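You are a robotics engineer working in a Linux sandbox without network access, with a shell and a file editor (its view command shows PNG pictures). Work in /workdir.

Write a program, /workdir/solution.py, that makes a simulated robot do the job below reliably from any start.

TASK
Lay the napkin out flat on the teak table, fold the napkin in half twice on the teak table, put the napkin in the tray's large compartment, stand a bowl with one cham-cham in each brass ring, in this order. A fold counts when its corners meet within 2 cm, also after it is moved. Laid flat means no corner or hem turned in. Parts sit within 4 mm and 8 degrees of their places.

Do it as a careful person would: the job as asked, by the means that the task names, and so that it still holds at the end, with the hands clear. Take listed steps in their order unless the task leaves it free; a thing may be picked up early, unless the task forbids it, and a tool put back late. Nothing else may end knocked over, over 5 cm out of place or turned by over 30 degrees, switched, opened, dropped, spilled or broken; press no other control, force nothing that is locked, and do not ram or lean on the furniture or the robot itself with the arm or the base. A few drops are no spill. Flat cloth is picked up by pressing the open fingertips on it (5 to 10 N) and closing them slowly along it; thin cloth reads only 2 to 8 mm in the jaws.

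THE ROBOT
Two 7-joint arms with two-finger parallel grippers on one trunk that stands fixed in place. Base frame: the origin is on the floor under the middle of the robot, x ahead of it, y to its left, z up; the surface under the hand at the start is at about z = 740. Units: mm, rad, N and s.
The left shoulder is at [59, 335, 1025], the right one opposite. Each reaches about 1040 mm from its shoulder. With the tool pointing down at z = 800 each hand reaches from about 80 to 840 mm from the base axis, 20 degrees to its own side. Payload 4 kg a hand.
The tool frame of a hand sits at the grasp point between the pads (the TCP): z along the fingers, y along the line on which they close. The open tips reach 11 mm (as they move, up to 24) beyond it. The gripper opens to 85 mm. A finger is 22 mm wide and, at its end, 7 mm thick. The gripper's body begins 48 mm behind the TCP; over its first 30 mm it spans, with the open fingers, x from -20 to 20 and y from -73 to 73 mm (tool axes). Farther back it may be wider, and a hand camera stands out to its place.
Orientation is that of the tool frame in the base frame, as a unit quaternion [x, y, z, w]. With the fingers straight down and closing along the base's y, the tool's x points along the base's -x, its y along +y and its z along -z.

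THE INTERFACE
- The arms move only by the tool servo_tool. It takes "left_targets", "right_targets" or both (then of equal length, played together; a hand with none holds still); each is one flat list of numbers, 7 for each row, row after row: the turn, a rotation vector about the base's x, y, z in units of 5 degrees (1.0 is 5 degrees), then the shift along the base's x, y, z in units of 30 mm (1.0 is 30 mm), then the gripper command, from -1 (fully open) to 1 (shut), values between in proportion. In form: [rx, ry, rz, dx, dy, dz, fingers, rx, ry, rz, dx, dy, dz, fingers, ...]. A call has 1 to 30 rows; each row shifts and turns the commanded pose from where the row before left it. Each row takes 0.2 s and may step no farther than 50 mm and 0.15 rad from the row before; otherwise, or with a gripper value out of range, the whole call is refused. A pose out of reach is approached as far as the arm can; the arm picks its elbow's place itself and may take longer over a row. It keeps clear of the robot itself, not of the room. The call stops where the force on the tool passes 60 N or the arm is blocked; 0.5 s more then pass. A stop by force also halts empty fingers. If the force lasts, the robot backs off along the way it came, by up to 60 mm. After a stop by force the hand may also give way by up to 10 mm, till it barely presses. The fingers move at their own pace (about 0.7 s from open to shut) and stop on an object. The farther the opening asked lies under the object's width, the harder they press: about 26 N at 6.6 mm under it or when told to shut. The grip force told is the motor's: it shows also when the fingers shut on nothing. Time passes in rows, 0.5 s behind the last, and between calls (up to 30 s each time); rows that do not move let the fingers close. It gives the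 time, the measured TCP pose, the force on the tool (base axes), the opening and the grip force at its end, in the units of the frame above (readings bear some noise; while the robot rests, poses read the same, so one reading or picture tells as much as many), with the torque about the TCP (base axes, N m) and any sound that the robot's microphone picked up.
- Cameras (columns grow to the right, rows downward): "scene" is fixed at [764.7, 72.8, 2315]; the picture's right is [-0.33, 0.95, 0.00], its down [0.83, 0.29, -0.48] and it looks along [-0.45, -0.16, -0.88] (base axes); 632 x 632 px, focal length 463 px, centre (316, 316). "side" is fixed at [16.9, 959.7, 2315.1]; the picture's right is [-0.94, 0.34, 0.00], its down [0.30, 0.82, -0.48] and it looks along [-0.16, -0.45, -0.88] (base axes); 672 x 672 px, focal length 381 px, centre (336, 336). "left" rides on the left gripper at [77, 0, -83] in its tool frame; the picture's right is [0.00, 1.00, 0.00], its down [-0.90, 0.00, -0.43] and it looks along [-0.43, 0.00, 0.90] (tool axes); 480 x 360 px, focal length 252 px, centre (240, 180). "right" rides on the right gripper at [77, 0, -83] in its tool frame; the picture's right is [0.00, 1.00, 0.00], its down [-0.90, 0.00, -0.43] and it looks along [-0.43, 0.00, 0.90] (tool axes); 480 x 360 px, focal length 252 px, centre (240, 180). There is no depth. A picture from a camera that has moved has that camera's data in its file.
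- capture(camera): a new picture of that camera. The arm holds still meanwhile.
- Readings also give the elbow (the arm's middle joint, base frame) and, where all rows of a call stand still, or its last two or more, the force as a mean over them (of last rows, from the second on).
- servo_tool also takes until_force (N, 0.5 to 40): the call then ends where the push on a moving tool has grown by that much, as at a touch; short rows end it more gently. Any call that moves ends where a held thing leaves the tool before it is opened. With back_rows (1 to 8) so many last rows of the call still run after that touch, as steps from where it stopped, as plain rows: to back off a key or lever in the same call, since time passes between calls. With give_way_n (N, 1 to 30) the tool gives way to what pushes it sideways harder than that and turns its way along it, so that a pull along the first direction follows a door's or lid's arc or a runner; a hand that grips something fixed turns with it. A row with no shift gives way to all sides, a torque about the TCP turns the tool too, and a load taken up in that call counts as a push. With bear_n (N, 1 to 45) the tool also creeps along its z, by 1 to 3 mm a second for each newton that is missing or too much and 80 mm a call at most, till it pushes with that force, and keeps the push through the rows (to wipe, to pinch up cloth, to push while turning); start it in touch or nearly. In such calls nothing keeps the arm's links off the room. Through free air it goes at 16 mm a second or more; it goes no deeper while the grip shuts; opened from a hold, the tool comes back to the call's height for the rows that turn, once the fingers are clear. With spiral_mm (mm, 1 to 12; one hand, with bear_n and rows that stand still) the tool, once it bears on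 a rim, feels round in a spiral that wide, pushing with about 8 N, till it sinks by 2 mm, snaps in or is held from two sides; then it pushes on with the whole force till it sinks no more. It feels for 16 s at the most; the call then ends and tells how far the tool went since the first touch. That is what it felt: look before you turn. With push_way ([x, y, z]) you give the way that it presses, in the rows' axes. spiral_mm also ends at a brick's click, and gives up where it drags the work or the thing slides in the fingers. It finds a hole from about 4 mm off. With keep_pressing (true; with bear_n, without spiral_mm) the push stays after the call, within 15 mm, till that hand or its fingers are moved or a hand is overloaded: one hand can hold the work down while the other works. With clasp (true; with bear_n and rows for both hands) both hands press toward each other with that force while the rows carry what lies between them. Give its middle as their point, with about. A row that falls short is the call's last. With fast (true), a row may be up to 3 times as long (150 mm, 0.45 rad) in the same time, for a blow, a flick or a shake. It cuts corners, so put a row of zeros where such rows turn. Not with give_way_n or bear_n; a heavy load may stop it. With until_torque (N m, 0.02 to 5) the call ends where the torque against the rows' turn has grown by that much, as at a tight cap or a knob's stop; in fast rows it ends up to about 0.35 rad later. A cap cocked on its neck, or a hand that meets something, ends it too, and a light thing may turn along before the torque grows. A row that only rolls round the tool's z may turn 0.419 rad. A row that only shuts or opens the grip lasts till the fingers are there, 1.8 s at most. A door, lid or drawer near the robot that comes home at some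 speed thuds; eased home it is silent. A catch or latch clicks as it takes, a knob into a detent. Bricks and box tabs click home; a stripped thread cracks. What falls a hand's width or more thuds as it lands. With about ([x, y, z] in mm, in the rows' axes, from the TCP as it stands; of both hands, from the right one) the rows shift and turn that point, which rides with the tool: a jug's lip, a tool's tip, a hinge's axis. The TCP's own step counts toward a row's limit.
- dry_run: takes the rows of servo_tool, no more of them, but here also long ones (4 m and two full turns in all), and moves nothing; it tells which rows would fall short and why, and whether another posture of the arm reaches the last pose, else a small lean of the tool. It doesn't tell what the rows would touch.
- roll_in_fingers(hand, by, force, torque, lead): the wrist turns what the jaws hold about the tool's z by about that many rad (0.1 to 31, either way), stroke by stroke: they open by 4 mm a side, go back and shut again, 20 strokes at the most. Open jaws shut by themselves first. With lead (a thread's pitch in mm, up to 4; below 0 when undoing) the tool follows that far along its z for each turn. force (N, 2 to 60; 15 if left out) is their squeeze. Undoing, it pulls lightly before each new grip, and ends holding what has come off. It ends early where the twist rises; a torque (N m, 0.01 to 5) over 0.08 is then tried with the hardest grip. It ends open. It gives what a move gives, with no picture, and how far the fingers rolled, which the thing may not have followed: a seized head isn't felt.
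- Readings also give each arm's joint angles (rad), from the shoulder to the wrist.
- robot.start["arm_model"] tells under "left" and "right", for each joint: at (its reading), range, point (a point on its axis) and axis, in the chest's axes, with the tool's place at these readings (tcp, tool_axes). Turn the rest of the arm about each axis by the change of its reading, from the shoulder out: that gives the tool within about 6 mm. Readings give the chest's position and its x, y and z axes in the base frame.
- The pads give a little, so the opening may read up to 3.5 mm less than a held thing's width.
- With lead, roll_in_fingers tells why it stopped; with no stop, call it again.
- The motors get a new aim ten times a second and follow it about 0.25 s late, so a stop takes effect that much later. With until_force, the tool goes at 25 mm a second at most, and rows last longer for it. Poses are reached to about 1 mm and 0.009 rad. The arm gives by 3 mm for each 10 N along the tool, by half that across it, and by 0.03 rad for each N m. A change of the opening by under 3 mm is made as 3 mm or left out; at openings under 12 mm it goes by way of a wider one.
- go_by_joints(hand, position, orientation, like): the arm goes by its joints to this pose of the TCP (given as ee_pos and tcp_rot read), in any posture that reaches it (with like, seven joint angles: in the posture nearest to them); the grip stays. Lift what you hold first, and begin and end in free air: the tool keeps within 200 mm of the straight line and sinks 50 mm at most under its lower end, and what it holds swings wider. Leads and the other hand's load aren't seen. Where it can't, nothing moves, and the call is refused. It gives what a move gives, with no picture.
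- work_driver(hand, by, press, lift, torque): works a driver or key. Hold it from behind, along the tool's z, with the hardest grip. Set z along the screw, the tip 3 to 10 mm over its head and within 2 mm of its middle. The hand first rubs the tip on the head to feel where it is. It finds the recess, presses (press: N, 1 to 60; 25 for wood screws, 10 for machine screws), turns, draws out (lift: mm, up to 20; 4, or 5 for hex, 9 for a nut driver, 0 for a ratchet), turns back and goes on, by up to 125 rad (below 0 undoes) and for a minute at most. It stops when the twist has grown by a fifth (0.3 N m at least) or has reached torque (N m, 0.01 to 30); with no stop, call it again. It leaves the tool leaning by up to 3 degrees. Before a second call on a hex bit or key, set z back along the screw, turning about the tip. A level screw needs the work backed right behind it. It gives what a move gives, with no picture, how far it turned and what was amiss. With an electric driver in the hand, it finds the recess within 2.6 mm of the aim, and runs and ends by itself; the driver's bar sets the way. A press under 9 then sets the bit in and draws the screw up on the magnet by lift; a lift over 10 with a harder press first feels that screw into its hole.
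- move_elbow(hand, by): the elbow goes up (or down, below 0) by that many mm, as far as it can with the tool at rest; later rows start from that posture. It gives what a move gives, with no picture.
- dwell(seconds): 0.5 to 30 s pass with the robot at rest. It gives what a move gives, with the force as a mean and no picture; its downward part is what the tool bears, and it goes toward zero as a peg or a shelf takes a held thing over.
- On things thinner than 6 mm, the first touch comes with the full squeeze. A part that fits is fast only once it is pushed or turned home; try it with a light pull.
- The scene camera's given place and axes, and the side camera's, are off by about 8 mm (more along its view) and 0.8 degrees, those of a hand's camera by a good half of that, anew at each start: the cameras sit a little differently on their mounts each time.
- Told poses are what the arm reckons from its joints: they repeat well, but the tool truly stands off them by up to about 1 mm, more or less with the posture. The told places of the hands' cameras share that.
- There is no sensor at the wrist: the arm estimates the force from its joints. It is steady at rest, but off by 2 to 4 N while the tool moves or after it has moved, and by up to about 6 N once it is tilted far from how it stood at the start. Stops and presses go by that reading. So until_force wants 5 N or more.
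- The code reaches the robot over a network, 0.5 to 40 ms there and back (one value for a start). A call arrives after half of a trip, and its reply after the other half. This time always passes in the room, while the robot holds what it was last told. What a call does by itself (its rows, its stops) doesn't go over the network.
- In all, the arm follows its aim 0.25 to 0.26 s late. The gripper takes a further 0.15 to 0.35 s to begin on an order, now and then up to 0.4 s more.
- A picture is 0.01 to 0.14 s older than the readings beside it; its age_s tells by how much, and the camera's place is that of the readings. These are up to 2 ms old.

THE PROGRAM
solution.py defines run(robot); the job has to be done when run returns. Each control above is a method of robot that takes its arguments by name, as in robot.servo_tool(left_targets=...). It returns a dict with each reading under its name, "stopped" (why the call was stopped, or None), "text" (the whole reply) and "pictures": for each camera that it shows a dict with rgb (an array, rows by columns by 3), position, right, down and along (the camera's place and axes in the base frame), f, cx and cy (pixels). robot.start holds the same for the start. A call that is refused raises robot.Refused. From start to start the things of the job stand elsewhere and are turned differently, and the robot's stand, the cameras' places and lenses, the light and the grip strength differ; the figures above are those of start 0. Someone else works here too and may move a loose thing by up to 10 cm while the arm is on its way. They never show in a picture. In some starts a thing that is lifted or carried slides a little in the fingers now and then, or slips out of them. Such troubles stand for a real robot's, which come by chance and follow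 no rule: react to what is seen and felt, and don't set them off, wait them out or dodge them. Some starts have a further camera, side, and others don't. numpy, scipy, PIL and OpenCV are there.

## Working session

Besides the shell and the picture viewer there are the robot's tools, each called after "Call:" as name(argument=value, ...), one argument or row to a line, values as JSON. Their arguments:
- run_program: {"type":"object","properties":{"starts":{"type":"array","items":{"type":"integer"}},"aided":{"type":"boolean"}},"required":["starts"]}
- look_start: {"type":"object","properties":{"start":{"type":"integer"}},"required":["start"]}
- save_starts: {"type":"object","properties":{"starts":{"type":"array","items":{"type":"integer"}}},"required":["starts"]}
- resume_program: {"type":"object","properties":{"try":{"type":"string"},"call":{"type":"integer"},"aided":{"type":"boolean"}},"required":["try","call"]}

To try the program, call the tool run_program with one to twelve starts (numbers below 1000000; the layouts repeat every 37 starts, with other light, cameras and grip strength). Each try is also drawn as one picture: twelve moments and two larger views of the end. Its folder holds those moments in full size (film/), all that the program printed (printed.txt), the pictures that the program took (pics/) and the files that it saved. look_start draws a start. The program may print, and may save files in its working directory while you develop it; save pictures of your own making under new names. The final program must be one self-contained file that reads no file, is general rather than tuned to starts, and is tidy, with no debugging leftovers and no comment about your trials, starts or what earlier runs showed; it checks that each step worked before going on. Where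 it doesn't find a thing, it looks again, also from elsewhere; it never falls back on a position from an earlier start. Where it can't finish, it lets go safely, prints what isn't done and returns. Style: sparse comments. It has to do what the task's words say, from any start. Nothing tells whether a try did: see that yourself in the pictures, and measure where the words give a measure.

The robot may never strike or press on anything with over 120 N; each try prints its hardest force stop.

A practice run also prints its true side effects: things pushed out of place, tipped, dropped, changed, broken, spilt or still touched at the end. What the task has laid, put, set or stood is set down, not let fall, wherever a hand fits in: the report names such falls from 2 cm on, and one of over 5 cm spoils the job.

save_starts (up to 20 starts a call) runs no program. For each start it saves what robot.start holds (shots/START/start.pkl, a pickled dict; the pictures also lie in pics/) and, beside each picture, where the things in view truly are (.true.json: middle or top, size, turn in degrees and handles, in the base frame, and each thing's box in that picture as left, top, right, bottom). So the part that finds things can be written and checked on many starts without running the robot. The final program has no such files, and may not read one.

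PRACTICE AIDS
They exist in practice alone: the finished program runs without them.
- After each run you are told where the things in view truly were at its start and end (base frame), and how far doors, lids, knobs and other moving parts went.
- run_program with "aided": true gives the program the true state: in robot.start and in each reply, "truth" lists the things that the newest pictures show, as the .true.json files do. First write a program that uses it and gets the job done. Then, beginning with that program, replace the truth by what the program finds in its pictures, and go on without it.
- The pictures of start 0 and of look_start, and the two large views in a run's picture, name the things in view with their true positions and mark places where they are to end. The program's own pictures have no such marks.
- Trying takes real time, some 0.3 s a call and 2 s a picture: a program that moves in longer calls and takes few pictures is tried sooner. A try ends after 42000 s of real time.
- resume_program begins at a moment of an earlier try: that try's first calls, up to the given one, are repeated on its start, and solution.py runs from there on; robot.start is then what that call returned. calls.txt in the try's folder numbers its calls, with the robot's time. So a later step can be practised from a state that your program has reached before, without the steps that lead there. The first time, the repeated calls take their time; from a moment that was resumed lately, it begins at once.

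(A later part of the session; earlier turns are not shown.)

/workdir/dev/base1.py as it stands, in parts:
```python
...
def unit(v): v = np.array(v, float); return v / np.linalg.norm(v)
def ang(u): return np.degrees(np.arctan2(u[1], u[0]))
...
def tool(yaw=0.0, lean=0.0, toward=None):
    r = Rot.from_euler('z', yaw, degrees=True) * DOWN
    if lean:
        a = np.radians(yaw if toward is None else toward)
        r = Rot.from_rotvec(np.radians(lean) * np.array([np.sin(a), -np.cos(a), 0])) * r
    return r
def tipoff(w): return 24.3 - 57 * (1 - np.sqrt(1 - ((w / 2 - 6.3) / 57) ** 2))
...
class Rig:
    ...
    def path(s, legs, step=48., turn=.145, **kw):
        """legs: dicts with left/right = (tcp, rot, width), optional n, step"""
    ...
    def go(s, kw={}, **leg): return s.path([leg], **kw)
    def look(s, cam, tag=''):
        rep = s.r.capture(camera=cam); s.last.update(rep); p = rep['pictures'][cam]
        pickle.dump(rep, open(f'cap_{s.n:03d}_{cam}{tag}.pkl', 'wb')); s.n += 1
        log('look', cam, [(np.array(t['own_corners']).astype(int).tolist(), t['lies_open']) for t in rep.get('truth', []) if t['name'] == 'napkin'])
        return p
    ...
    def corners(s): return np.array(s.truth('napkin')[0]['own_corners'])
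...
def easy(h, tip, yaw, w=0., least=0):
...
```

View /workdir/dev/t.png

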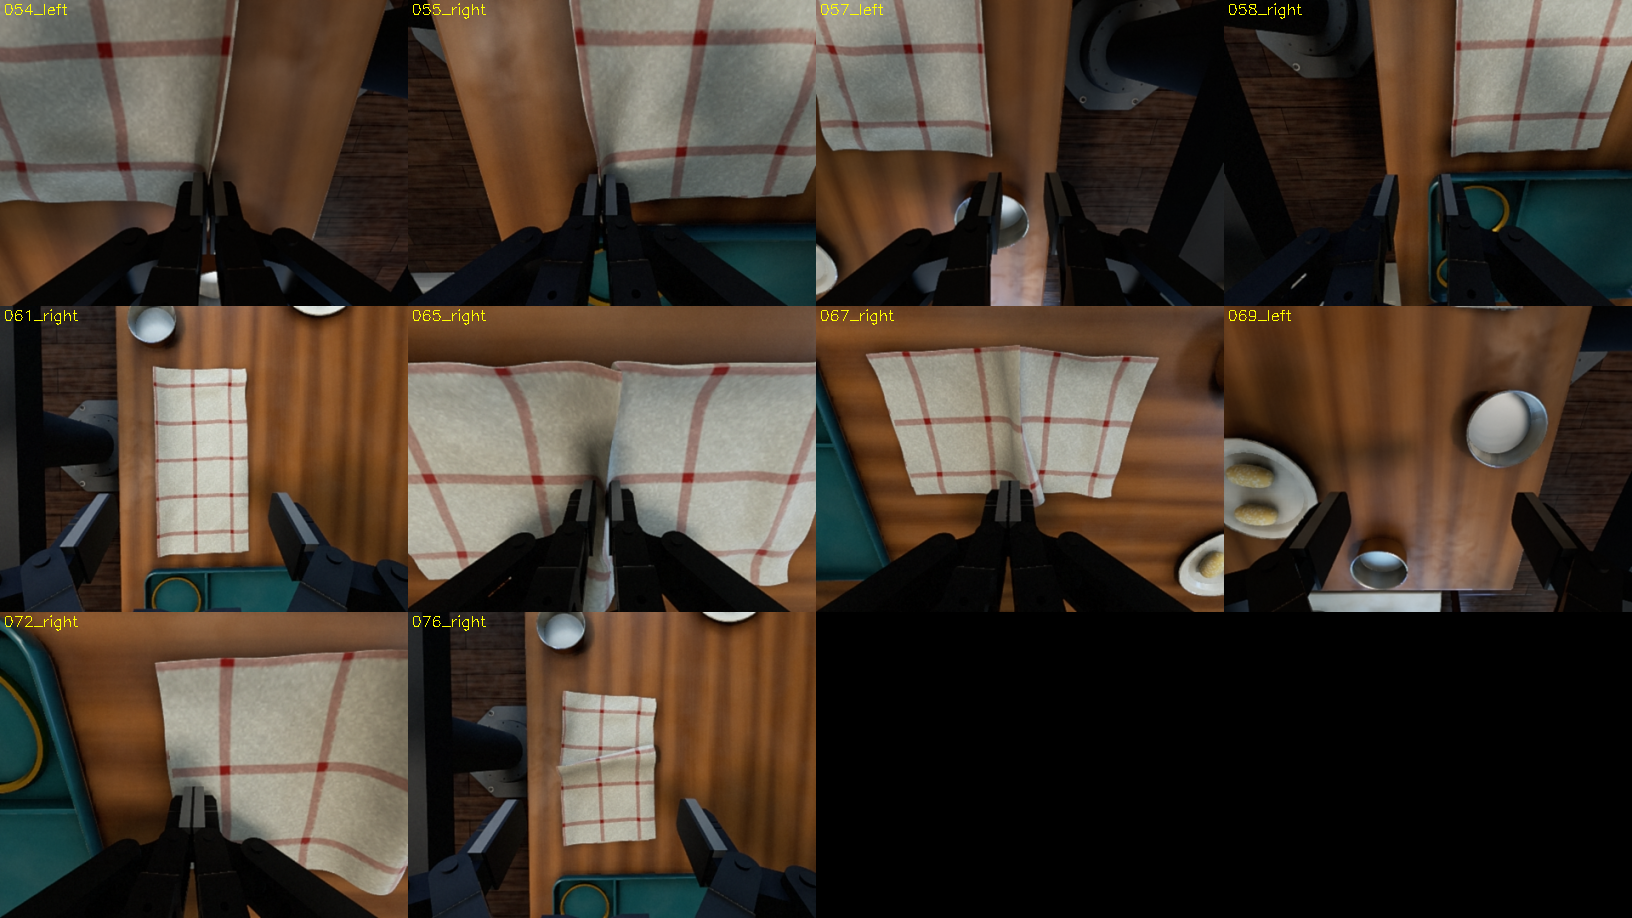

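```bash
cd /workdir && ls && ls dev runs && cat dev/base1.py
```

```text
dev
pics
runs
shots
solution.py
start0
dev:
base0.py
base1.py
e1.py
e2.py
e3.py
e4.py
e5.py
e6.py
e7.py
e8.py
e9.py
keys0.py
m0.png
m20.png
mont.py
n.png
t.png
tile.py

runs:
003_start0
004_start0
004_start37
006_start0
006_start111
006_start148
006_start185
006_start222
006_start259
006_start296
006_start333
006_start37
006_start370
006_start407
006_start74
007_start0
007_start111
007_start185
007_start37
008_start0
009_start0
009_start111
009_start148
009_start185
009_start37
009_start74
010_start148
011_start148
012_start148
import time, pickle, os
import numpy as np, cv2
from scipy.spatial.transform import Rotation as Rot
START = int(os.getcwd().split('start')[-1].split('_')[0]) if 'start' in os.getcwd() else 0
LOG = open('log.txt', 'w', buffering=1)
def log(*a): print(*a, file=LOG)
def unit(v): v = np.array(v, float); return v / np.linalg.norm(v)
def ang(u): return np.degrees(np.arctan2(u[1], u[0]))
DOWN = Rot.from_quat([0, 1, 0, 0])
def tool(yaw=0.0, lean=0.0, toward=None):
    r = Rot.from_euler('z', yaw, degrees=True) * DOWN
    if lean:
        a = np.radians(yaw if toward is None else toward)
        r = Rot.from_rotvec(np.radians(lean) * np.array([np.sin(a), -np.cos(a), 0])) * r
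    return r
def tipoff(w): return 24.3 - 57 * (1 - np.sqrt(1 - ((w / 2 - 6.3) / 57) ** 2))
H = ('left', 'right')
class Rig:
    def __init__(s, robot):
        s.r = robot; s.last = dict(robot.start)
        s.w = {h: 0. if s.last[h + '_grip_width'] < 12 else min(85, s.last[h + '_grip_width']) for h in H}
        s.p = {h: s.pos(h) for h in H}; s.R = {h: s.rot(h) for h in H}
        s.n = 0
    def pos(s, h): return np.array(s.last[h + '_ee_pos'], float)
    def rot(s, h): return Rot.from_quat(s.last[h + '_tcp_rot'])
    def path(s, legs, step=48., turn=.145, **kw):
        """legs: dicts with left/right = (tcp, rot, width), optional n, step"""
        hs = [h for h in H if any(h in l for l in legs)]
        rows = {h: [] for h in hs}
        cur = {h: (s.p[h], s.R[h], s.w[h]) for h in hs}
        for l in legs:
            n = l.get('n', 1); to = {}
            for h in hs:
                g = tuple(l.get(h, ())) + (None,) * 3
                to[h] = (cur[h][0] if g[0] is None else np.array(g[0], float), cur[h][1] if g[1] is None else g[1], cur[h][2] if g[2] is None else g[2])
                n = max(n, int(np.ceil(max(np.linalg.norm(to[h][0] - cur[h][0]) / l.get('step', step), (to[h][1] * cur[h][1].inv()).magnitude() / turn))))
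            for h in hs:
                d = to[h][0] - cur[h][0]; w = (to[h][1] * cur[h][1].inv()).as_rotvec()
                rows[h] += [[*(np.degrees(w) / 5 / n), *(d / 30 / n), 1 - 2 * (cur[h][2] + (to[h][2] - cur[h][2]) * (i + 1) / n) / 85] for i in range(n)]
            cur = to
        N = len(rows[hs[0]])
        for i in range(0, N, 30):
            t = time.time()
            rep = s.r.servo_tool(**{h + '_targets': [float(x) for x in np.ravel(v[i:i + 30])] for h, v in rows.items()}, **kw)
            s.last.update(rep)
            log('go', N, f'{time.time()-t:.0f}s', rep['time'], rep['stopped'], {h: (rep[h + '_ee_pos'], rep[h + '_ft_force'], rep[h + '_grip_width'], rep[h + '_grip_force']) for h in hs})
            odd = [l for l in rep['text'].split('\n') if not any(k in l for k in ('_ee_pos', '_tcp_rot', 'ft_force', '_torque', '_grip_', 'joint angles', '_elbow', 'chest', 'time:', 'joints allow', 'mean force'))]
            if odd: log('   !', odd)
            if rep['stopped']: break
        for h in hs:
            s.p[h], s.R[h], s.w[h] = cur[h]
            if not rep['stopped'] and np.linalg.norm(s.p[h] - s.pos(h)) > 12: raise RuntimeError('short')
            if rep['stopped'] or 'bear_n' in kw: s.p[h], s.R[h] = s.pos(h), s.rot(h)
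        return rep
    def go(s, kw={}, **leg): return s.path([leg], **kw)
    def look(s, cam, tag=''):
        rep = s.r.capture(camera=cam); s.last.update(rep); p = rep['pictures'][cam]
        pickle.dump(rep, open(f'cap_{s.n:03d}_{cam}{tag}.pkl', 'wb')); s.n += 1
        log('look', cam, [(np.array(t['own_corners']).astype(int).tolist(), t['lies_open']) for t in rep.get('truth', []) if t['name'] == 'napkin'])
        return p
    def truth(s, name): return [t for t in s.last['truth'] if t['name'] == name]
    def corners(s): return np.array(s.truth('napkin')[0]['own_corners'])
    def pinch(s, spots, W=46., press=2., z0=741.4, hover=25):
        """spots: hand -> (xy, rot)"""
        at = lambda w, dz: {h: (np.array([*p[:2], z0 + dz]) - tipoff(w) * R.apply([0, 0, 1]), R, w) for h, (p, R) in spots.items()}
        legs = [at(W, hover), dict(at(W, 3), step=15), at(W, -press), dict(n=1)]
        legs += [at(w, -press) for w in np.linspace(W, 0, int(W // 6.5) + 1)[1:]] + [dict(n=2)]
        return s.path(legs)
SH = {'left': np.array([59., 335, 1025]), 'right': np.array([59., -335, 1025])}
def easy(h, tip, yaw, w=0., least=0):
    tip = np.array(tip, float); az = ang(tip - SH[h])
    for lean in range(least, 62, 2):
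        R = tool(yaw, lean, az); z = R.apply([0, 0, 1])
        v = tip - (309.5 + tipoff(w)) * z - SH[h]; d = np.linalg.norm(v)
        if d < 712:
            fore = np.degrees(np.arcsin(v[2] / d) - np.arccos(np.clip((d * d + 314.4 ** 2 - 420.8 ** 2) / (2 * d * 314.4), -1, 1)))
            if 90 - lean + fore < 105: break
    return tip - tipoff(w) * z, R
def run(robot):
    try: main(robot)
    except Exception:
        import traceback; log(traceback.format_exc()); print('EXC')
```

```bash
cd /workdir && cat dev/e6.py; echo ------; cat dev/e8.py; echo ------; cat dev/e9.py; echo -----; cat dev/mont.py; cat dev/tile.py
```

```text
def lay(g, drop):
    c = g.corners()[:, :2]; W = 46
    a, b = unit([.97, .23]), unit([-.27, .96])
    pr = c[3] + (W / 2 + 9) * a + 14 * b
    a2, b2 = unit([-.45, -.89]), unit([-.93, .35])
    pl = c[2] + (W / 2 + 9) * a2 + 14 * b2
    Rr = tool(ang(a) - 90)
    g.go(right=([*pr, 800], Rr, W), left=([pl[0], pl[1] + 200, 900], tool(-20), W))
    g.pinch({'right': (pr, Rr)}, W, 2)
    g.go(right=([pr[0], pr[1] - 30, 775], tool(-90)), left=([pl[0], pl[1] + 20, 830], tool(ang(a2) + 90 + 0)), step=30)
    g.look('left')
    d = g.corners()[2, :2] - c[2]
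    g.pinch({'left': (pl + d, g.R['left'])}, W, 2)
    def two(x, z, w=None, hw=127, **k): return dict(left=([x, -65 + hw, z], tool(90), w), right=([x, -65 - hw, z], tool(-90), w), **k)
    g.path([dict(right=([450, -185, 900], tool(-90)), left=([450, 50, 900], tool(20)), step=30), two(560, 1080, hw=118)])
    for hw in range(123, 150, 4):
        rep = g.go(**two(560, 1080, hw=hw))
        if rep['right_ft_force'][1] - rep['left_ft_force'][1] > 5: break
    hw -= 1
    g.path([two(700, 1070, hw=hw, step=30), two(700, 1045, hw=hw, n=2), two(610, 920, hw=hw, step=30), two(480, 800, hw=hw, step=30), two(425, 765 + drop, hw=hw, step=25)])
    g.look('left'); g.look('right')
    g.path([two(425, 765 + drop, 50, hw=hw, n=3), dict(n=2), two(425, 850, hw=hw, step=30)])
    g.look('left'); g.look('right')
def over(g, x=560):
    g.path([dict(left=([450, 300, 1000], tool(60), 85), right=([x, -65, 980], tool(0, -25), 85))])
    g.look('right')
def fold1(g, mode, W=46):
    c = g.corners()[:, :2]
    o = np.argsort(c[:, 0]); near, far = c[o[:2]], c[o[2:]]
    near = near[np.argsort(near[:, 1])]; far = far[np.argsort(far[:, 1])]
    a = unit(far.mean(0) - near.mean(0)); b = unit(near[1] - near[0])
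    if mode == 'x': ia, ib, yl, yr = W / 2 + 9, 14, 90, -90
    if mode == 'y': ia, ib, yl, yr = 14, W / 2 + 9, 0, 0
    if mode == 'd': ia, ib, yl, yr = .707 * (W / 2 + 16), .707 * (W / 2 + 16), 45, -45
    S = {'right': (near[0] + ia * a + ib * b, tool(ang(a) + yr)), 'left': (near[1] + ia * a - ib * b, tool(ang(a) + yl))}
    g.path([{h: ([*p, 830], R, W) for h, (p, R) in S.items()}])
    g.pinch(S, W, 2)
    back = {'x': 42, 'y': 22, 'd': 35}[mode]
    E = {'right': far[0] - back * a + ib * b, 'left': far[1] - back * a - ib * b}
    legs = [dict({h: ([*(S[h][0] + t * (E[h] - S[h][0])), 765 + z],) for h in H}, step=25) for t, z in [(.06, 35), (.25, 80), (.5, 105), (.75, 75), (.93, 35), (1, 15)]]
    g.path(legs)
    g.look('left'); g.look('right')
    g.path([dict({h: (None, None, 40) for h in H}, n=3), dict(n=2), dict({h: (g.p[h] + [0, 0, 80],) for h in H}, step=25)])
    g.look('left'); g.look('right')
def run(robot):
    g = Rig(robot); v = START // 37
    lay(g, [5, 15, 25, 5, 15, 25][v])
    over(g)
    if g.truth('napkin')[0]['lies_open'] > .9:
        fold1(g, 'xydxyd'[v])
        over(g, 600)
------
def over(g, x=520, y=-60):
    g.path([dict(left=([450, 300, 1000], tool(90), 85), right=([x, y - 25, 1000], tool(-90, -25), 85))])
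    g.look('right')
def frame(g):
    c = g.corners()[:, :2]
    o = np.argsort(c[:, 0]); near, far = c[o[:2]], c[o[2:]]
    near = near[np.argsort(near[:, 1])]; far = far[np.argsort(far[:, 1])]
    b = unit(near[1] - near[0]); a = np.array([b[1], -b[0]])
    return near, far, a, b
def both(g): g.look('left'); g.look('right')
def stretch(g, two, hw):
    for k in range(8):
        rep = g.go(**two(hw))
        if rep['right_ft_force'][1] - rep['left_ft_force'][1] > 4: break
        hw += 3
    return hw - 1
def relay(g, W=46):
    near, far, a, b = frame(g)
    S = {'right': (near[0] + (W / 2 + 10) * a + 17 * b, tool(ang(a) - 90)), 'left': (near[1] + (W / 2 + 10) * a - 17 * b, tool(ang(a) + 90))}
    g.path([{h: ([*p, 830], R, W) for h, (p, R) in S.items()}])
    g.pinch(S, W, 3); both(g)
    hw = np.linalg.norm(S['left'][0] - S['right'][0]) / 2
    def two(x, z, w=0, **k): return dict(left=(*easy('left', [x, -65 + hw, 741.4 + z], 90, w), w), right=(*easy('right', [x, -65 - hw, 741.4 + z], -90, w), w), **k)
    g.path([two(470, 100, step=35), two(640, 290, step=40), two(700, 285, step=30), dict(n=2)]); both(g)
    g.path([two(690, 255, n=2), two(590, 170, step=30), two(470, 55, step=30), two(425, 14, step=25), two(420, 0, step=8)]); both(g)
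    g.path([two(420 - w / 2, -1, w) for w in (7, 14, 21, 28, 35, 42)] + [dict(n=2), two(399, 90, 42, step=30)]); both(g)
def fold1(g, W=46):
    near, far, a, b = frame(g)
    m = (near + far) / 2
    S = {'right': (m[0] + 17 * b, tool(ang(a) - 90)), 'left': (m[1] - 17 * b, tool(ang(a) + 90))}
    g.path([{h: ([*p, 830], R, W) for h, (p, R) in S.items()}])
    g.pinch(S, W, 3); both(g)
    hw = np.linalg.norm(S['left'][0] - S['right'][0]) / 2; x = m[:, 0].mean()
    def two(x, z, w=0, lean=0, **k):
        return dict({h: (np.array([x, -65 + s * hw, 741.4 + z]) - tipoff(w) * tool(90 * s, lean, 0).apply([0, 0, 1]), tool(90 * s, lean, 0), w) for h, s in zip(H, (1, -1))}, **k)
    g.path([two(x, 150, step=25), dict(n=2)]); both(g)
    g.path([two(x - 5, 125, n=2), two(x - 60, 75, 0, 15, step=25), two(x - 120, 25, 0, 35, step=25), two(x - 145, 12, 0, 45, step=15)]); both(g)
    g.path([two(x - 145, 14, 16, 45, n=2), dict(n=2), two(x - 185, 50, 16, 45, step=20), two(x - 185, 120, 16, 20, step=30)]); both(g)
def main(robot):
    g = Rig(robot)
    relay(g); over(g)
    if g.truth('napkin')[0]['lies_open'] > .9:
        fold1(g); over(g, 470)
------
def over(g, x=520, y=-60):
    g.path([dict(left=([450, 300, 1000], tool(90), 85), right=([x, y - 25, 1000], tool(-90, -25), 85))])
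    g.look('right')
def frame(g):
    c = g.corners()[:, :2]
    o = np.argsort(c[:, 0]); near, far = c[o[:2]], c[o[2:]]
    near = near[np.argsort(near[:, 1])]; far = far[np.argsort(far[:, 1])]
    b = unit(near[1] - near[0]); a = np.array([b[1], -b[0]])
    return near, far, a, b
def both(g): g.look('left'); g.look('right')
def stretch(g, two, hw):
    for k in range(8):
        rep = g.go(**two(hw))
        if rep['right_ft_force'][1] - rep['left_ft_force'][1] > 4: break
        hw += 3
    return hw - 1

def main(robot):
    g = Rig(robot)
    hw = 137; x = 526
    def two(x, z, w=0, **k): return dict(left=(*easy('left', [x, -65 + hw, 741.4 + z], 90, w), w), right=(*easy('right', [x, -65 - hw, 741.4 + z], -90, w), w), **k)
    g.path([two(x + 40, 150, step=20), two(x + 35, 125, n=2), two(x - 20, 75, step=25), two(x - 80, 25, step=25), two(x - 110, 13, step=15)]); both(g)
    x -= 110
    g.path([two(x - 12, 13, 24, n=2), dict(n=2), two(x - 45, 12, 24, step=12), two(x - 45, 90, 24, step=30)]); both(g)
    over(g, 470)
    c = g.corners()[:, :2]; o = np.argsort(c[:, 1]); r, l = c[o[:2]].mean(0), c[o[2:]].mean(0)
    b = unit(l - r); a = np.array([b[1], -b[0]]); m = (l + r) / 2 - 75 * a
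    R = tool(ang(a)); W = 55
    g.go(right=([*m, 830], R, W))
    g.pinch({'right': (m, R)}, W, 3, z0=742.4); g.look('right')
    one = lambda d, z, w=0, **k: dict(right=([*(m + d * b), 742 + z + tipoff(w)], R, w), **k)
    g.path([one(0, 155, step=25), dict(n=2)]); g.look('right')
    g.go(left=(*easy('left', [m[0], 170, 860], 90), 85)); g.look('left')
    g.path([one(40, 155, step=20), one(35, 125, n=2), one(-20, 75, step=25), one(-80, 25, step=25), one(-110, 15, step=15)]); g.look('right')
    g.path([one(-122, 15, 24, n=2), dict(n=2), one(-150, 15, 24, step=12), one(-150, 90, 24, step=30)])
    over(g, 470)
-----
import pickle,json,sys,numpy as np,cv2
def ld(s): return pickle.load(open(f'shots/{s}/start.pkl','rb'))
def ortho(p,z,x0,x1,y0,y1,res):
    xs=np.arange(x0,x1,res);ys=np.arange(y0,y1,res)
    X,Y=np.meshgrid(xs,ys,indexing='ij')
    P=np.stack([X,Y,np.full_like(X,z,dtype=float)],-1)-p['position']
    d=P@p['along'];u=p['cx']+p['f']*(P@p['right'])/d;v=p['cy']+p['f']*(P@p['down'])/d
    return cv2.remap(p['rgb'],(u-.5).astype('f4'),(v-.5).astype('f4'),cv2.INTER_CUBIC)
if __name__=='__main__':
  for b in range(0,40,20):
    ims=[]
    for s in range(b,b+20):
        d=ld(s);im=ortho(d['pictures']['scene'],740,250,1000,-700,700,3.)
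        im=np.ascontiguousarray(im);cv2.putText(im,str(s),(5,20),0,.7,(255,255,0),2);ims.append(im)
    cv2.imwrite(f'dev/m{b}.png',np.vstack([np.hstack(ims[i:i+4]) for i in range(0,20,4)])[...,::-1])
import sys,cv2,numpy as np,os
out=sys.argv[1];cols=int(sys.argv[2]);sc=float(sys.argv[3]);ims=[]
for f in sys.argv[4:]:
    im=cv2.imread(f);im=cv2.resize(im,(int(480*sc),int(360*sc)),interpolation=cv2.INTER_CUBIC if sc>1 else cv2.INTER_AREA) if im.shape[1]==480 else cv2.resize(im,(int(im.shape[1]*360*sc/im.shape[0]),int(360*sc)),interpolation=cv2.INTER_AREA)
    c=np.zeros((int(360*sc),int(480*sc),3),np.uint8);c[:,:min(im.shape[1],c.shape[1])]=im[:,:c.shape[1]]
    cv2.putText(c,os.path.basename(f)[:-4],(3,14),0,.5,(0,255,255),1);ims.append(c)
while len(ims)%cols: ims.append(np.zeros_like(ims[0]))
cv2.imwrite(out,np.vstack([np.hstack(ims[i:i+cols]) for i in range(0,len(ims),cols)]))
```

View /workdir/start0/pics/000_scene.png

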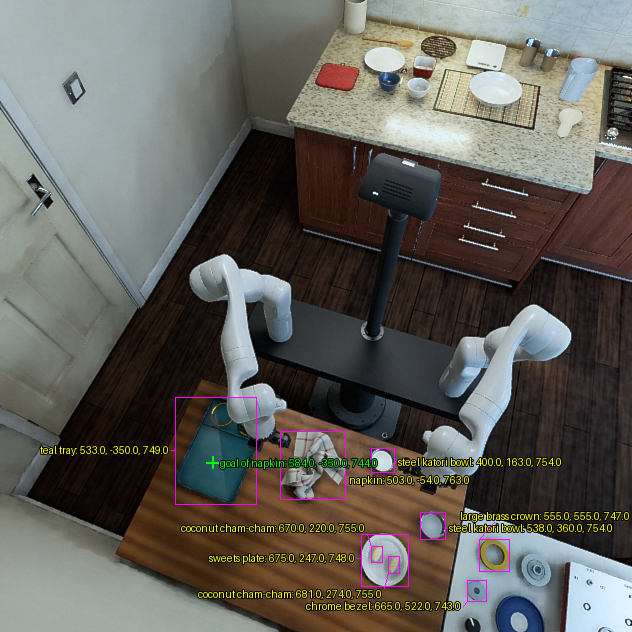

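```bash
cd /workdir && ls runs/012_start148 runs/012_start148/pics; cat runs/012_start148/calls.txt | tail -45; cat runs/012_start148/log.txt; python3 -c "
import json;print(json.dumps(json.load(open('shots/0/pics/000_scene.true.json')))[:5000])" ; ls shots/0 shots/0/pics
```

```text
runs/012_start148:
calls.txt
cap_000_left.pkl
cap_001_right.pkl
cap_002_left.pkl
cap_003_right.pkl
cap_004_right.pkl
cap_005_right.pkl
cap_006_right.pkl
cap_007_left.pkl
cap_008_right.pkl
cap_009_right.pkl
film
film.png
log.txt
pics
printed.txt
solution.py

runs/012_start148/pics:
051_right.json
051_right.png
054_left.json
054_left.png
055_right.json
055_right.png
057_left.json
057_left.png
058_right.json
058_right.png
061_right.json
061_right.png
065_right.json
065_right.png
067_right.json
067_right.png
069_left.json
069_left.png
072_right.json
072_right.png
076_right.json
076_right.png
14 28.8 s capture
15 32.5 s servo_tool
16 32.5 s capture
17 36.2 s servo_tool
18 41.4 s servo_tool
19 41.4 s capture
20 41.4 s capture
21 45.1 s servo_tool
22 45.2 s capture
23 45.2 s capture
24 49.4 s servo_tool
25 49.4 s capture
26 49.4 s capture
27 52.4 s servo_tool
28 52.4 s capture
29 52.5 s capture
30 55.0 s servo_tool
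31 55.0 s capture
32 57.7 s servo_tool
33 63.2 s servo_tool
34 63.2 s capture
35 63.3 s capture
36 66.4 s servo_tool
37 66.4 s capture
38 66.5 s capture
39 70.0 s servo_tool
40 70.0 s capture
41 70.1 s capture
42 72.6 s servo_tool
43 72.7 s capture
44 72.7 s capture
45 75.2 s servo_tool
46 75.2 s capture
47 78.2 s servo_tool
48 87.8 s servo_tool
49 87.8 s capture
50 89.3 s servo_tool
51 89.4 s capture
52 90.7 s servo_tool
53 90.8 s capture
54 94.5 s servo_tool
55 94.5 s capture
56 97.1 s servo_tool
57 100.8 s servo_tool
58 100.8 s capture
go 15 47s 70.0 None {'left': ([415.9, 72.4, 778.3], [0.1, 0.7, 1.4], 1.9, 41.8), 'right': ([416.4, -202.9, 778.7], [0.5, -1.7, -1.0], 1.9, 42.4)}
look left [([[545, -221, 741], [547, 94, 741], [553, 92, 749], [557, -219, 741]], 0.48)]
look right [([[545, -221, 741], [547, 94, 741], [553, 91, 749], [557, -219, 741]], 0.48)]
go 10 19s 72.6 None {'left': ([370.9, 72.3, 856.2], [-0.9, 0.3, -0.4], 24.1, 0.0), 'right': ([370.9, -202.6, 855.6], [0.0, -0.8, -0.2], 24.1, 0.1)}
look left [([[543, -221, 741], [545, 93, 741], [551, 91, 749], [555, -219, 741]], 0.5)]
look right [([[543, -221, 741], [545, 93, 741], [551, 91, 749], [555, -219, 741]], 0.5)]
go 6 6s 75.2 None {'left': ([450.5, 299.6, 999.0], [-1.5, 0.2, 1.7], 85.1, 0.1), 'right': ([471.0, -85.8, 1000.7], [0.3, -0.1, 0.2], 85.1, 0.0)}
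look right [([[543, -221, 741], [545, 93, 741], [551, 91, 749], [555, -219, 741]], 0.5)]
go 12 6s 78.2 None {'right': ([474.3, -65.4, 830.4], [-0.5, -1.5, 0.3], 55.1, 0.2)}
go 15 105s 87.8 None {'right': ([475.6, -64.1, 767.5], [0.8, -0.4, 6.8], 7.8, 10.3)}
look right [([[543, -203, 741], [547, 76, 741], [554, 74, 749], [555, -201, 741]], 0.43)]
go 9 20s 89.3 stopped in row 6 (right hand): the held thing left the tool; the commanded pose is now the measured one {'right': ([474.3, -65.6, 877.2], [-0.1, -1.5, 0.6], 0.0, 30.5)}
   ! ['stopped in row 6 (right hand): the held thing left the tool; the commanded pose is now the measured one']
look right [([[540, -188, 741], [546, 56, 741], [552, 52, 749], [553, -186, 741]], 0.4)]
go 4 10s 90.7 None {'left': ([474.2, 169.5, 883.0], [-0.8, 2.0, 0.3], 85.1, 0.0)}
look left [([[540, -188, 741], [546, 56, 741], [552, 52, 749], [553, -186, 741]], 0.4)]
go 16 10s 94.5 None {'right': ([473.6, -174.4, 780.5], [-0.4, -0.9, 0.5], 0.0, 31.4)}
look right [([[540, -188, 741], [546, 56, 741], [552, 52, 749], [553, -186, 741]], 0.4)]
go 10 8s 97.1 None {'right': ([473.6, -214.4, 856.4], [-0.1, -0.9, -1.0], 24.1, 0.0)}
go 12 7s 100.8 None {'left': ([450.7, 300.3, 1000.0], [-2.5, -1.3, 0.7], 85.1, 0.1), 'right': ([470.3, -84.8, 999.8], [0.4, -1.4, -0.3], 85.1, 0.0)}
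look right [([[540, -188, 741], [546, 56, 741], [552, 52, 749], [553, -186, 741]], 0.4)]
{"time_s": 0.0, "things": [{"name": "napkin", "centre": [503.0, -54.0, 763.0], "corners": [[439.0, 39.0, 753.0], [397.0, -136.0, 741.0], [580.0, -128.0, 741.0], [517.0, 51.0, 741.0]], "top_z": 812.0, "own_corners": [[580.0, -128.0, 741.0], [569.0, -22.0, 741.0], [517.0, 51.0, 741.0], [397.0, -136.0, 741.0]], "lies_open": 0.28, "box": [280, 431, 345, 499]}, {"name": "teak table", "top": [633.0, -42.0, 740.0], "size": [955.0, 580.0], "yaw": 90.0}, {"name": "tray's large compartment", "top": [584.0, -350.0, 744.0], "size": [202.0, 200.0], "yaw": 90.0}, {"name": "steel katori bowl", "centre": [538.0, 360.0, 754.0], "size": [76.0, 74.0, 28.0], "yaw": -87.0, "tilt": 0, "foot_top_z": [740.0, 768.0], "box": [420, 512, 445, 539]}, {"name": "coconut cham-cham", "centre": [681.0, 274.0, 755.0], "size": [46.0, 24.0, 20.0], "yaw": 168.0, "tilt": 0, "foot_top_z": [745.0, 765.0], "box": [388, 556, 399, 573]}, {"name": "steel katori bowl", "centre": [400.0, 163.0, 754.0], "size": [76.0, 74.0, 28.0], "yaw": -167.0, "tilt": 0, "foot_top_z": [740.0, 768.0], "box": [371, 448, 394, 472]}, {"name": "coconut cham-cham", "centre": [670.0, 220.0, 755.0], "size": [46.0, 24.0, 20.0], "yaw": 168.0, "tilt": 0, "foot_top_z": [745.0, 765.0], "box": [371, 546, 382, 562]}, {"name": "teal tray", "centre": [533.0, -350.0, 749.0], "size": [210.0, 310.0, 18.0], "yaw": -90.0, "tilt": 0, "foot_top_z": [740.0, 758.0], "box": [175, 397, 256, 504]}, {"name": "sweets plate", "centre": [675.0, 247.0, 748.0], "size": [140.0, 140.0, 16.0], "yaw": 78.0, "tilt": 0, "foot_top_z": [740.0, 756.0], "box": [361, 534, 408, 586]}, {"name": "large brass crown", "centre": [555.0, 555.0, 747.0], "size": [84.0, 84.0, 15.0], "yaw": -90.0, "tilt":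 0, "foot_top_z": [740.0, 755.0], "box": [479, 539, 509, 571]}, {"name": "chrome bezel", "centre": [665.0, 522.0, 743.0], "size": [52.0, 52.0, 7.0], "yaw": -90.0, "tilt": 0, "foot_top_z": [740.0, 747.0], "box": [467, 580, 486, 601]}]}
shots/0:
pics
start.pkl

shots/0/pics:
000_left.json
000_left.png
000_left.true.json
000_right.json
000_right.png
000_right.true.json
000_scene.json
000_scene.png
000_scene.true.json
000_side.json
000_side.png
000_side.true.json
```

```bash
cd /workdir && python3 dev/tile.py dev/t.png 3 1 runs/012_start148/pics/0{61,65,67,69,72,76}_*.png
```

```text
(no output)
```

View /workdir/dev/t.png

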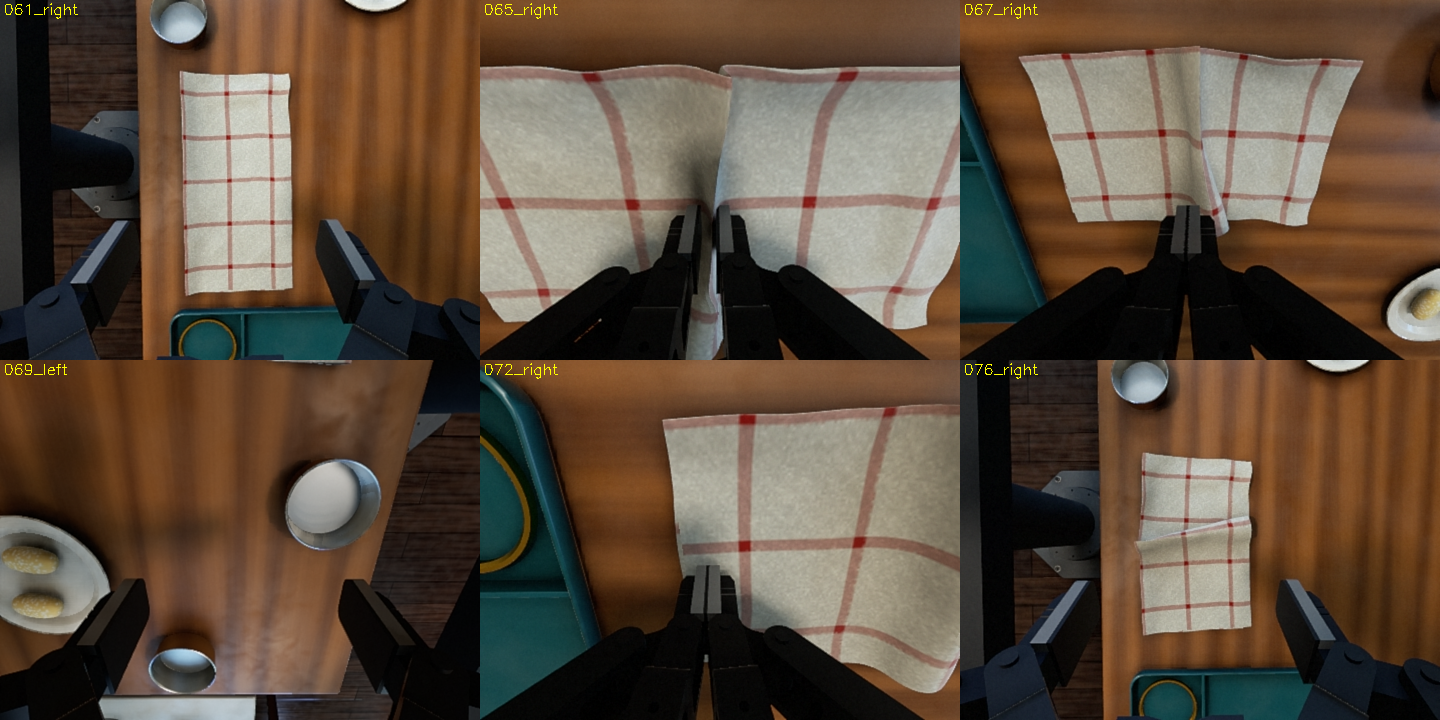

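```bash
cd /workdir && cat > dev/e10.py <<'EOF'
RUN = int(os.path.basename(os.getcwd()).split('_')[0])
def over(g, x=520, y=-60):
    g.path([dict(left=([450, 300, 1000], tool(90), 85), right=([x, y - 25, 1000], tool(-90, -25), 85))])
    g.look('right')
def main(robot):
    g = Rig(robot); v = (RUN - 13) % 3
    g.look('right')
    c = g.corners()[:, :2]; o = np.argsort(c[:, 1]); r, l = c[o[:2]].mean(0), c[o[2:]].mean(0)
    b = unit(l - r); a = np.array([b[1], -b[0]]); m = (l + r) / 2 - 75 * a
    R = tool(ang(a)); W = [55, 80, 70][v]
    one = lambda d, z, w=0, **k: dict(right=([*(m + d * b), 742 + z + tipoff(w)], R, w), **k)
    g.go(right=([*m, 830], R, W), left=(*easy('left', [m[0], 190, 860], 90), 85))
    g.path([one(0, 20, W), one(0, 3, W, step=10), one(0, -2.6, W), dict(n=1)])
    if v < 2:
        g.path([one(0, -2.6, w) for w in np.linspace(W, 20, int((W - 20) // 6.5) + 1)[1:]])
        g.path([one(0, -2.6, 13), one(0, -1, 0)])
        g.path([one(0, 1, 0)])
    else:
        g.path([dict(right=(None, None, 0), n=12)], bear_n=7)
    g.path([dict(right=(), n=3)])
    g.look('right')
    g.path([one(0, 20, step=8), dict(n=2)]); g.look('left')
    g.path([one(0, 80, step=15)]); g.look('left')
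    g.path([one(0, 155, step=20), dict(n=2)]); g.look('right'); g.look('left')
    if g.last['right_grip_width'] < .5: return
    g.path([one(40, 155, step=20), one(35, 125, n=2), one(-20, 75, step=25), one(-80, 25, step=25), one(-110, 15, step=15)]); g.look('right')
    g.path([one(-122, 15, 24, n=2), dict(n=2), one(-150, 15, 24, step=12), one(-150, 90, 24, step=30)])
    over(g, 470, -120)
EOF
cat dev/base1.py dev/e10.py > solution.py
```

```text
(no output)
```

Call:
resume_program(
  try="runs/012_start148",
  call=46,
  aided=true,
)

```text
start 148: the program ran to its end; ended at 100 s after 20 calls; force stops 0; side effects: none; picture: runs/013_start148/film.png
truly, at the start (base frame, mm): napkin middle [503.0, -54.0, 763.0], its own corners [[580.0, -128.0, 741.0], [569.0, -22.0, 741.0], [517.0, 51.0, 741.0], [397.0, -135.0, 741.0]], 28% lying open; teak table top [633.0, -42.0, 740.0], turned 90.0 degrees; tray's large compartment top [584.0, -350.0, 744.0], turned 90.0 degrees; steel katori bowl middle [538.0, 360.0, 754.0], turned -87.0 degrees; coconut cham-cham middle [681.0, 274.0, 755.0], turned 168.0 degrees; steel katori bowl middle [400.0, 164.0, 754.0], turned -166.0 degrees; coconut cham-cham middle [670.0, 220.0, 755.0], turned 168.0 degrees; teal tray middle [533.0, -350.0, 749.0], turned -90.0 degrees; sweets plate middle [675.0, 247.0, 748.0], turned 78.0 degrees
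truly, at the end (base frame, mm): napkin middle [476.0, -120.0, 744.0], its own corners [[542.0, -47.0, 741.0], [539.0, -37.0, 741.0], [553.0, -44.0, 750.0], [535.0, -70.0, 740.0]], 27% lying open; teak table top [633.0, -42.0, 740.0], turned 90.0 degrees; tray's large compartment top [584.0, -350.0, 744.0], turned 90.0 degrees; steel katori bowl middle [538.0, 360.0, 754.0], turned -87.0 degrees; coconut cham-cham middle [681.0, 274.0, 755.0], turned 168.0 degrees; steel katori bowl middle [400.0, 164.0, 754.0], turned -166.0 degrees; coconut cham-cham middle [670.0, 220.0, 755.0], turned 168.0 degrees; teal tray middle [533.0, -350.0, 749.0], turned -90.0 degrees; sweets plate middle [675.0, 247.0, 748.0], turned 78.0 degrees; large brass crown middle [555.0, 555.0, 747.0], turned -90.0 degrees; chrome bezel middle [665.0, 522.0, 743.0], turned -90.0 degrees
```

Call:
resume_program(
  try="runs/012_start148",
  call=46,
  aided=true,
)

```text
start 148: the program ran to its end; ended at 102 s after 20 calls; force stops 0; side effects: none; picture: runs/014_start148/film.png
truly, at the start (base frame, mm): napkin middle [503.0, -54.0, 763.0], its own corners [[580.0, -128.0, 741.0], [569.0, -22.0, 741.0], [517.0, 51.0, 741.0], [397.0, -135.0, 741.0]], 28% lying open; teak table top [633.0, -42.0, 740.0], turned 90.0 degrees; tray's large compartment top [584.0, -350.0, 744.0], turned 90.0 degrees; steel katori bowl middle [538.0, 360.0, 754.0], turned -87.0 degrees; coconut cham-cham middle [681.0, 274.0, 755.0], turned 168.0 degrees; steel katori bowl middle [400.0, 164.0, 754.0], turned -166.0 degrees; coconut cham-cham middle [670.0, 220.0, 755.0], turned 168.0 degrees; teal tray middle [533.0, -350.0, 749.0], turned -90.0 degrees; sweets plate middle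 [675.0, 247.0, 748.0], turned 78.0 degrees
truly, at the end (base frame, mm): napkin middle [474.0, -128.0, 746.0], its own corners [[532.0, -43.0, 741.0], [531.0, -34.0, 741.0], [552.0, -58.0, 755.0], [547.0, -72.0, 741.0]], 27% lying open; teak table top [633.0, -42.0, 740.0], turned 90.0 degrees; tray's large compartment top [584.0, -350.0, 744.0], turned 90.0 degrees; steel katori bowl middle [538.0, 360.0, 754.0], turned -87.0 degrees; coconut cham-cham middle [681.0, 274.0, 755.0], turned 168.0 degrees; steel katori bowl middle [400.0, 164.0, 754.0], turned -166.0 degrees; coconut cham-cham middle [670.0, 220.0, 755.0], turned 168.0 degrees; teal tray middle [533.0, -350.0, 749.0], turned -90.0 degrees; sweets plate middle [675.0, 247.0, 748.0], turned 78.0 degrees; large brass crown middle [555.0, 555.0, 747.0], turned -90.0 degrees; chrome bezel middle [665.0, 522.0, 743.0], turned -90.0 degrees
```

Call:
resume_program(
  try="runs/012_start148",
  call=46,
  aided=true,
)

```text
start 148: the program ran to its end; ended at 102 s after 18 calls; force stops 0; side effects: none; picture: runs/015_start148/film.png
truly, at the start (base frame, mm): napkin middle [503.0, -54.0, 763.0], its own corners [[580.0, -128.0, 741.0], [569.0, -22.0, 741.0], [517.0, 51.0, 741.0], [397.0, -135.0, 741.0]], 28% lying open; teak table top [633.0, -42.0, 740.0], turned 90.0 degrees; tray's large compartment top [584.0, -350.0, 744.0], turned 90.0 degrees; steel katori bowl middle [538.0, 360.0, 754.0], turned -87.0 degrees; coconut cham-cham middle [681.0, 274.0, 755.0], turned 168.0 degrees; steel katori bowl middle [400.0, 164.0, 754.0], turned -166.0 degrees; coconut cham-cham middle [670.0, 220.0, 755.0], turned 168.0 degrees; teal tray middle [533.0, -350.0, 749.0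], turned -90.0 degrees; sweets plate middle [675.0, 247.0, 748.0], turned 78.0 degrees
truly, at the end (base frame, mm): napkin middle [475.0, -125.0, 745.0], its own corners [[533.0, -39.0, 741.0], [534.0, -33.0, 741.0], [554.0, -57.0, 750.0], [548.0, -64.0, 741.0]], 28% lying open; teak table top [633.0, -42.0, 740.0], turned 90.0 degrees; tray's large compartment top [584.0, -350.0, 744.0], turned 90.0 degrees; steel katori bowl middle [538.0, 360.0, 754.0], turned -87.0 degrees; coconut cham-cham middle [681.0, 274.0, 755.0], turned 168.0 degrees; steel katori bowl middle [400.0, 164.0, 754.0], turned -166.0 degrees; coconut cham-cham middle [670.0, 220.0, 755.0], turned 168.0 degrees; teal tray middle [533.0, -350.0, 749.0], turned -90.0 degrees; sweets plate middle [675.0, 247.0, 748.0], turned 78.0 degrees; large brass crown middle [555.0, 555.0, 747.0], turned -90.0 degrees; chrome bezel middle [665.0, 522.0, 743.0], turned -90.0 degrees
```

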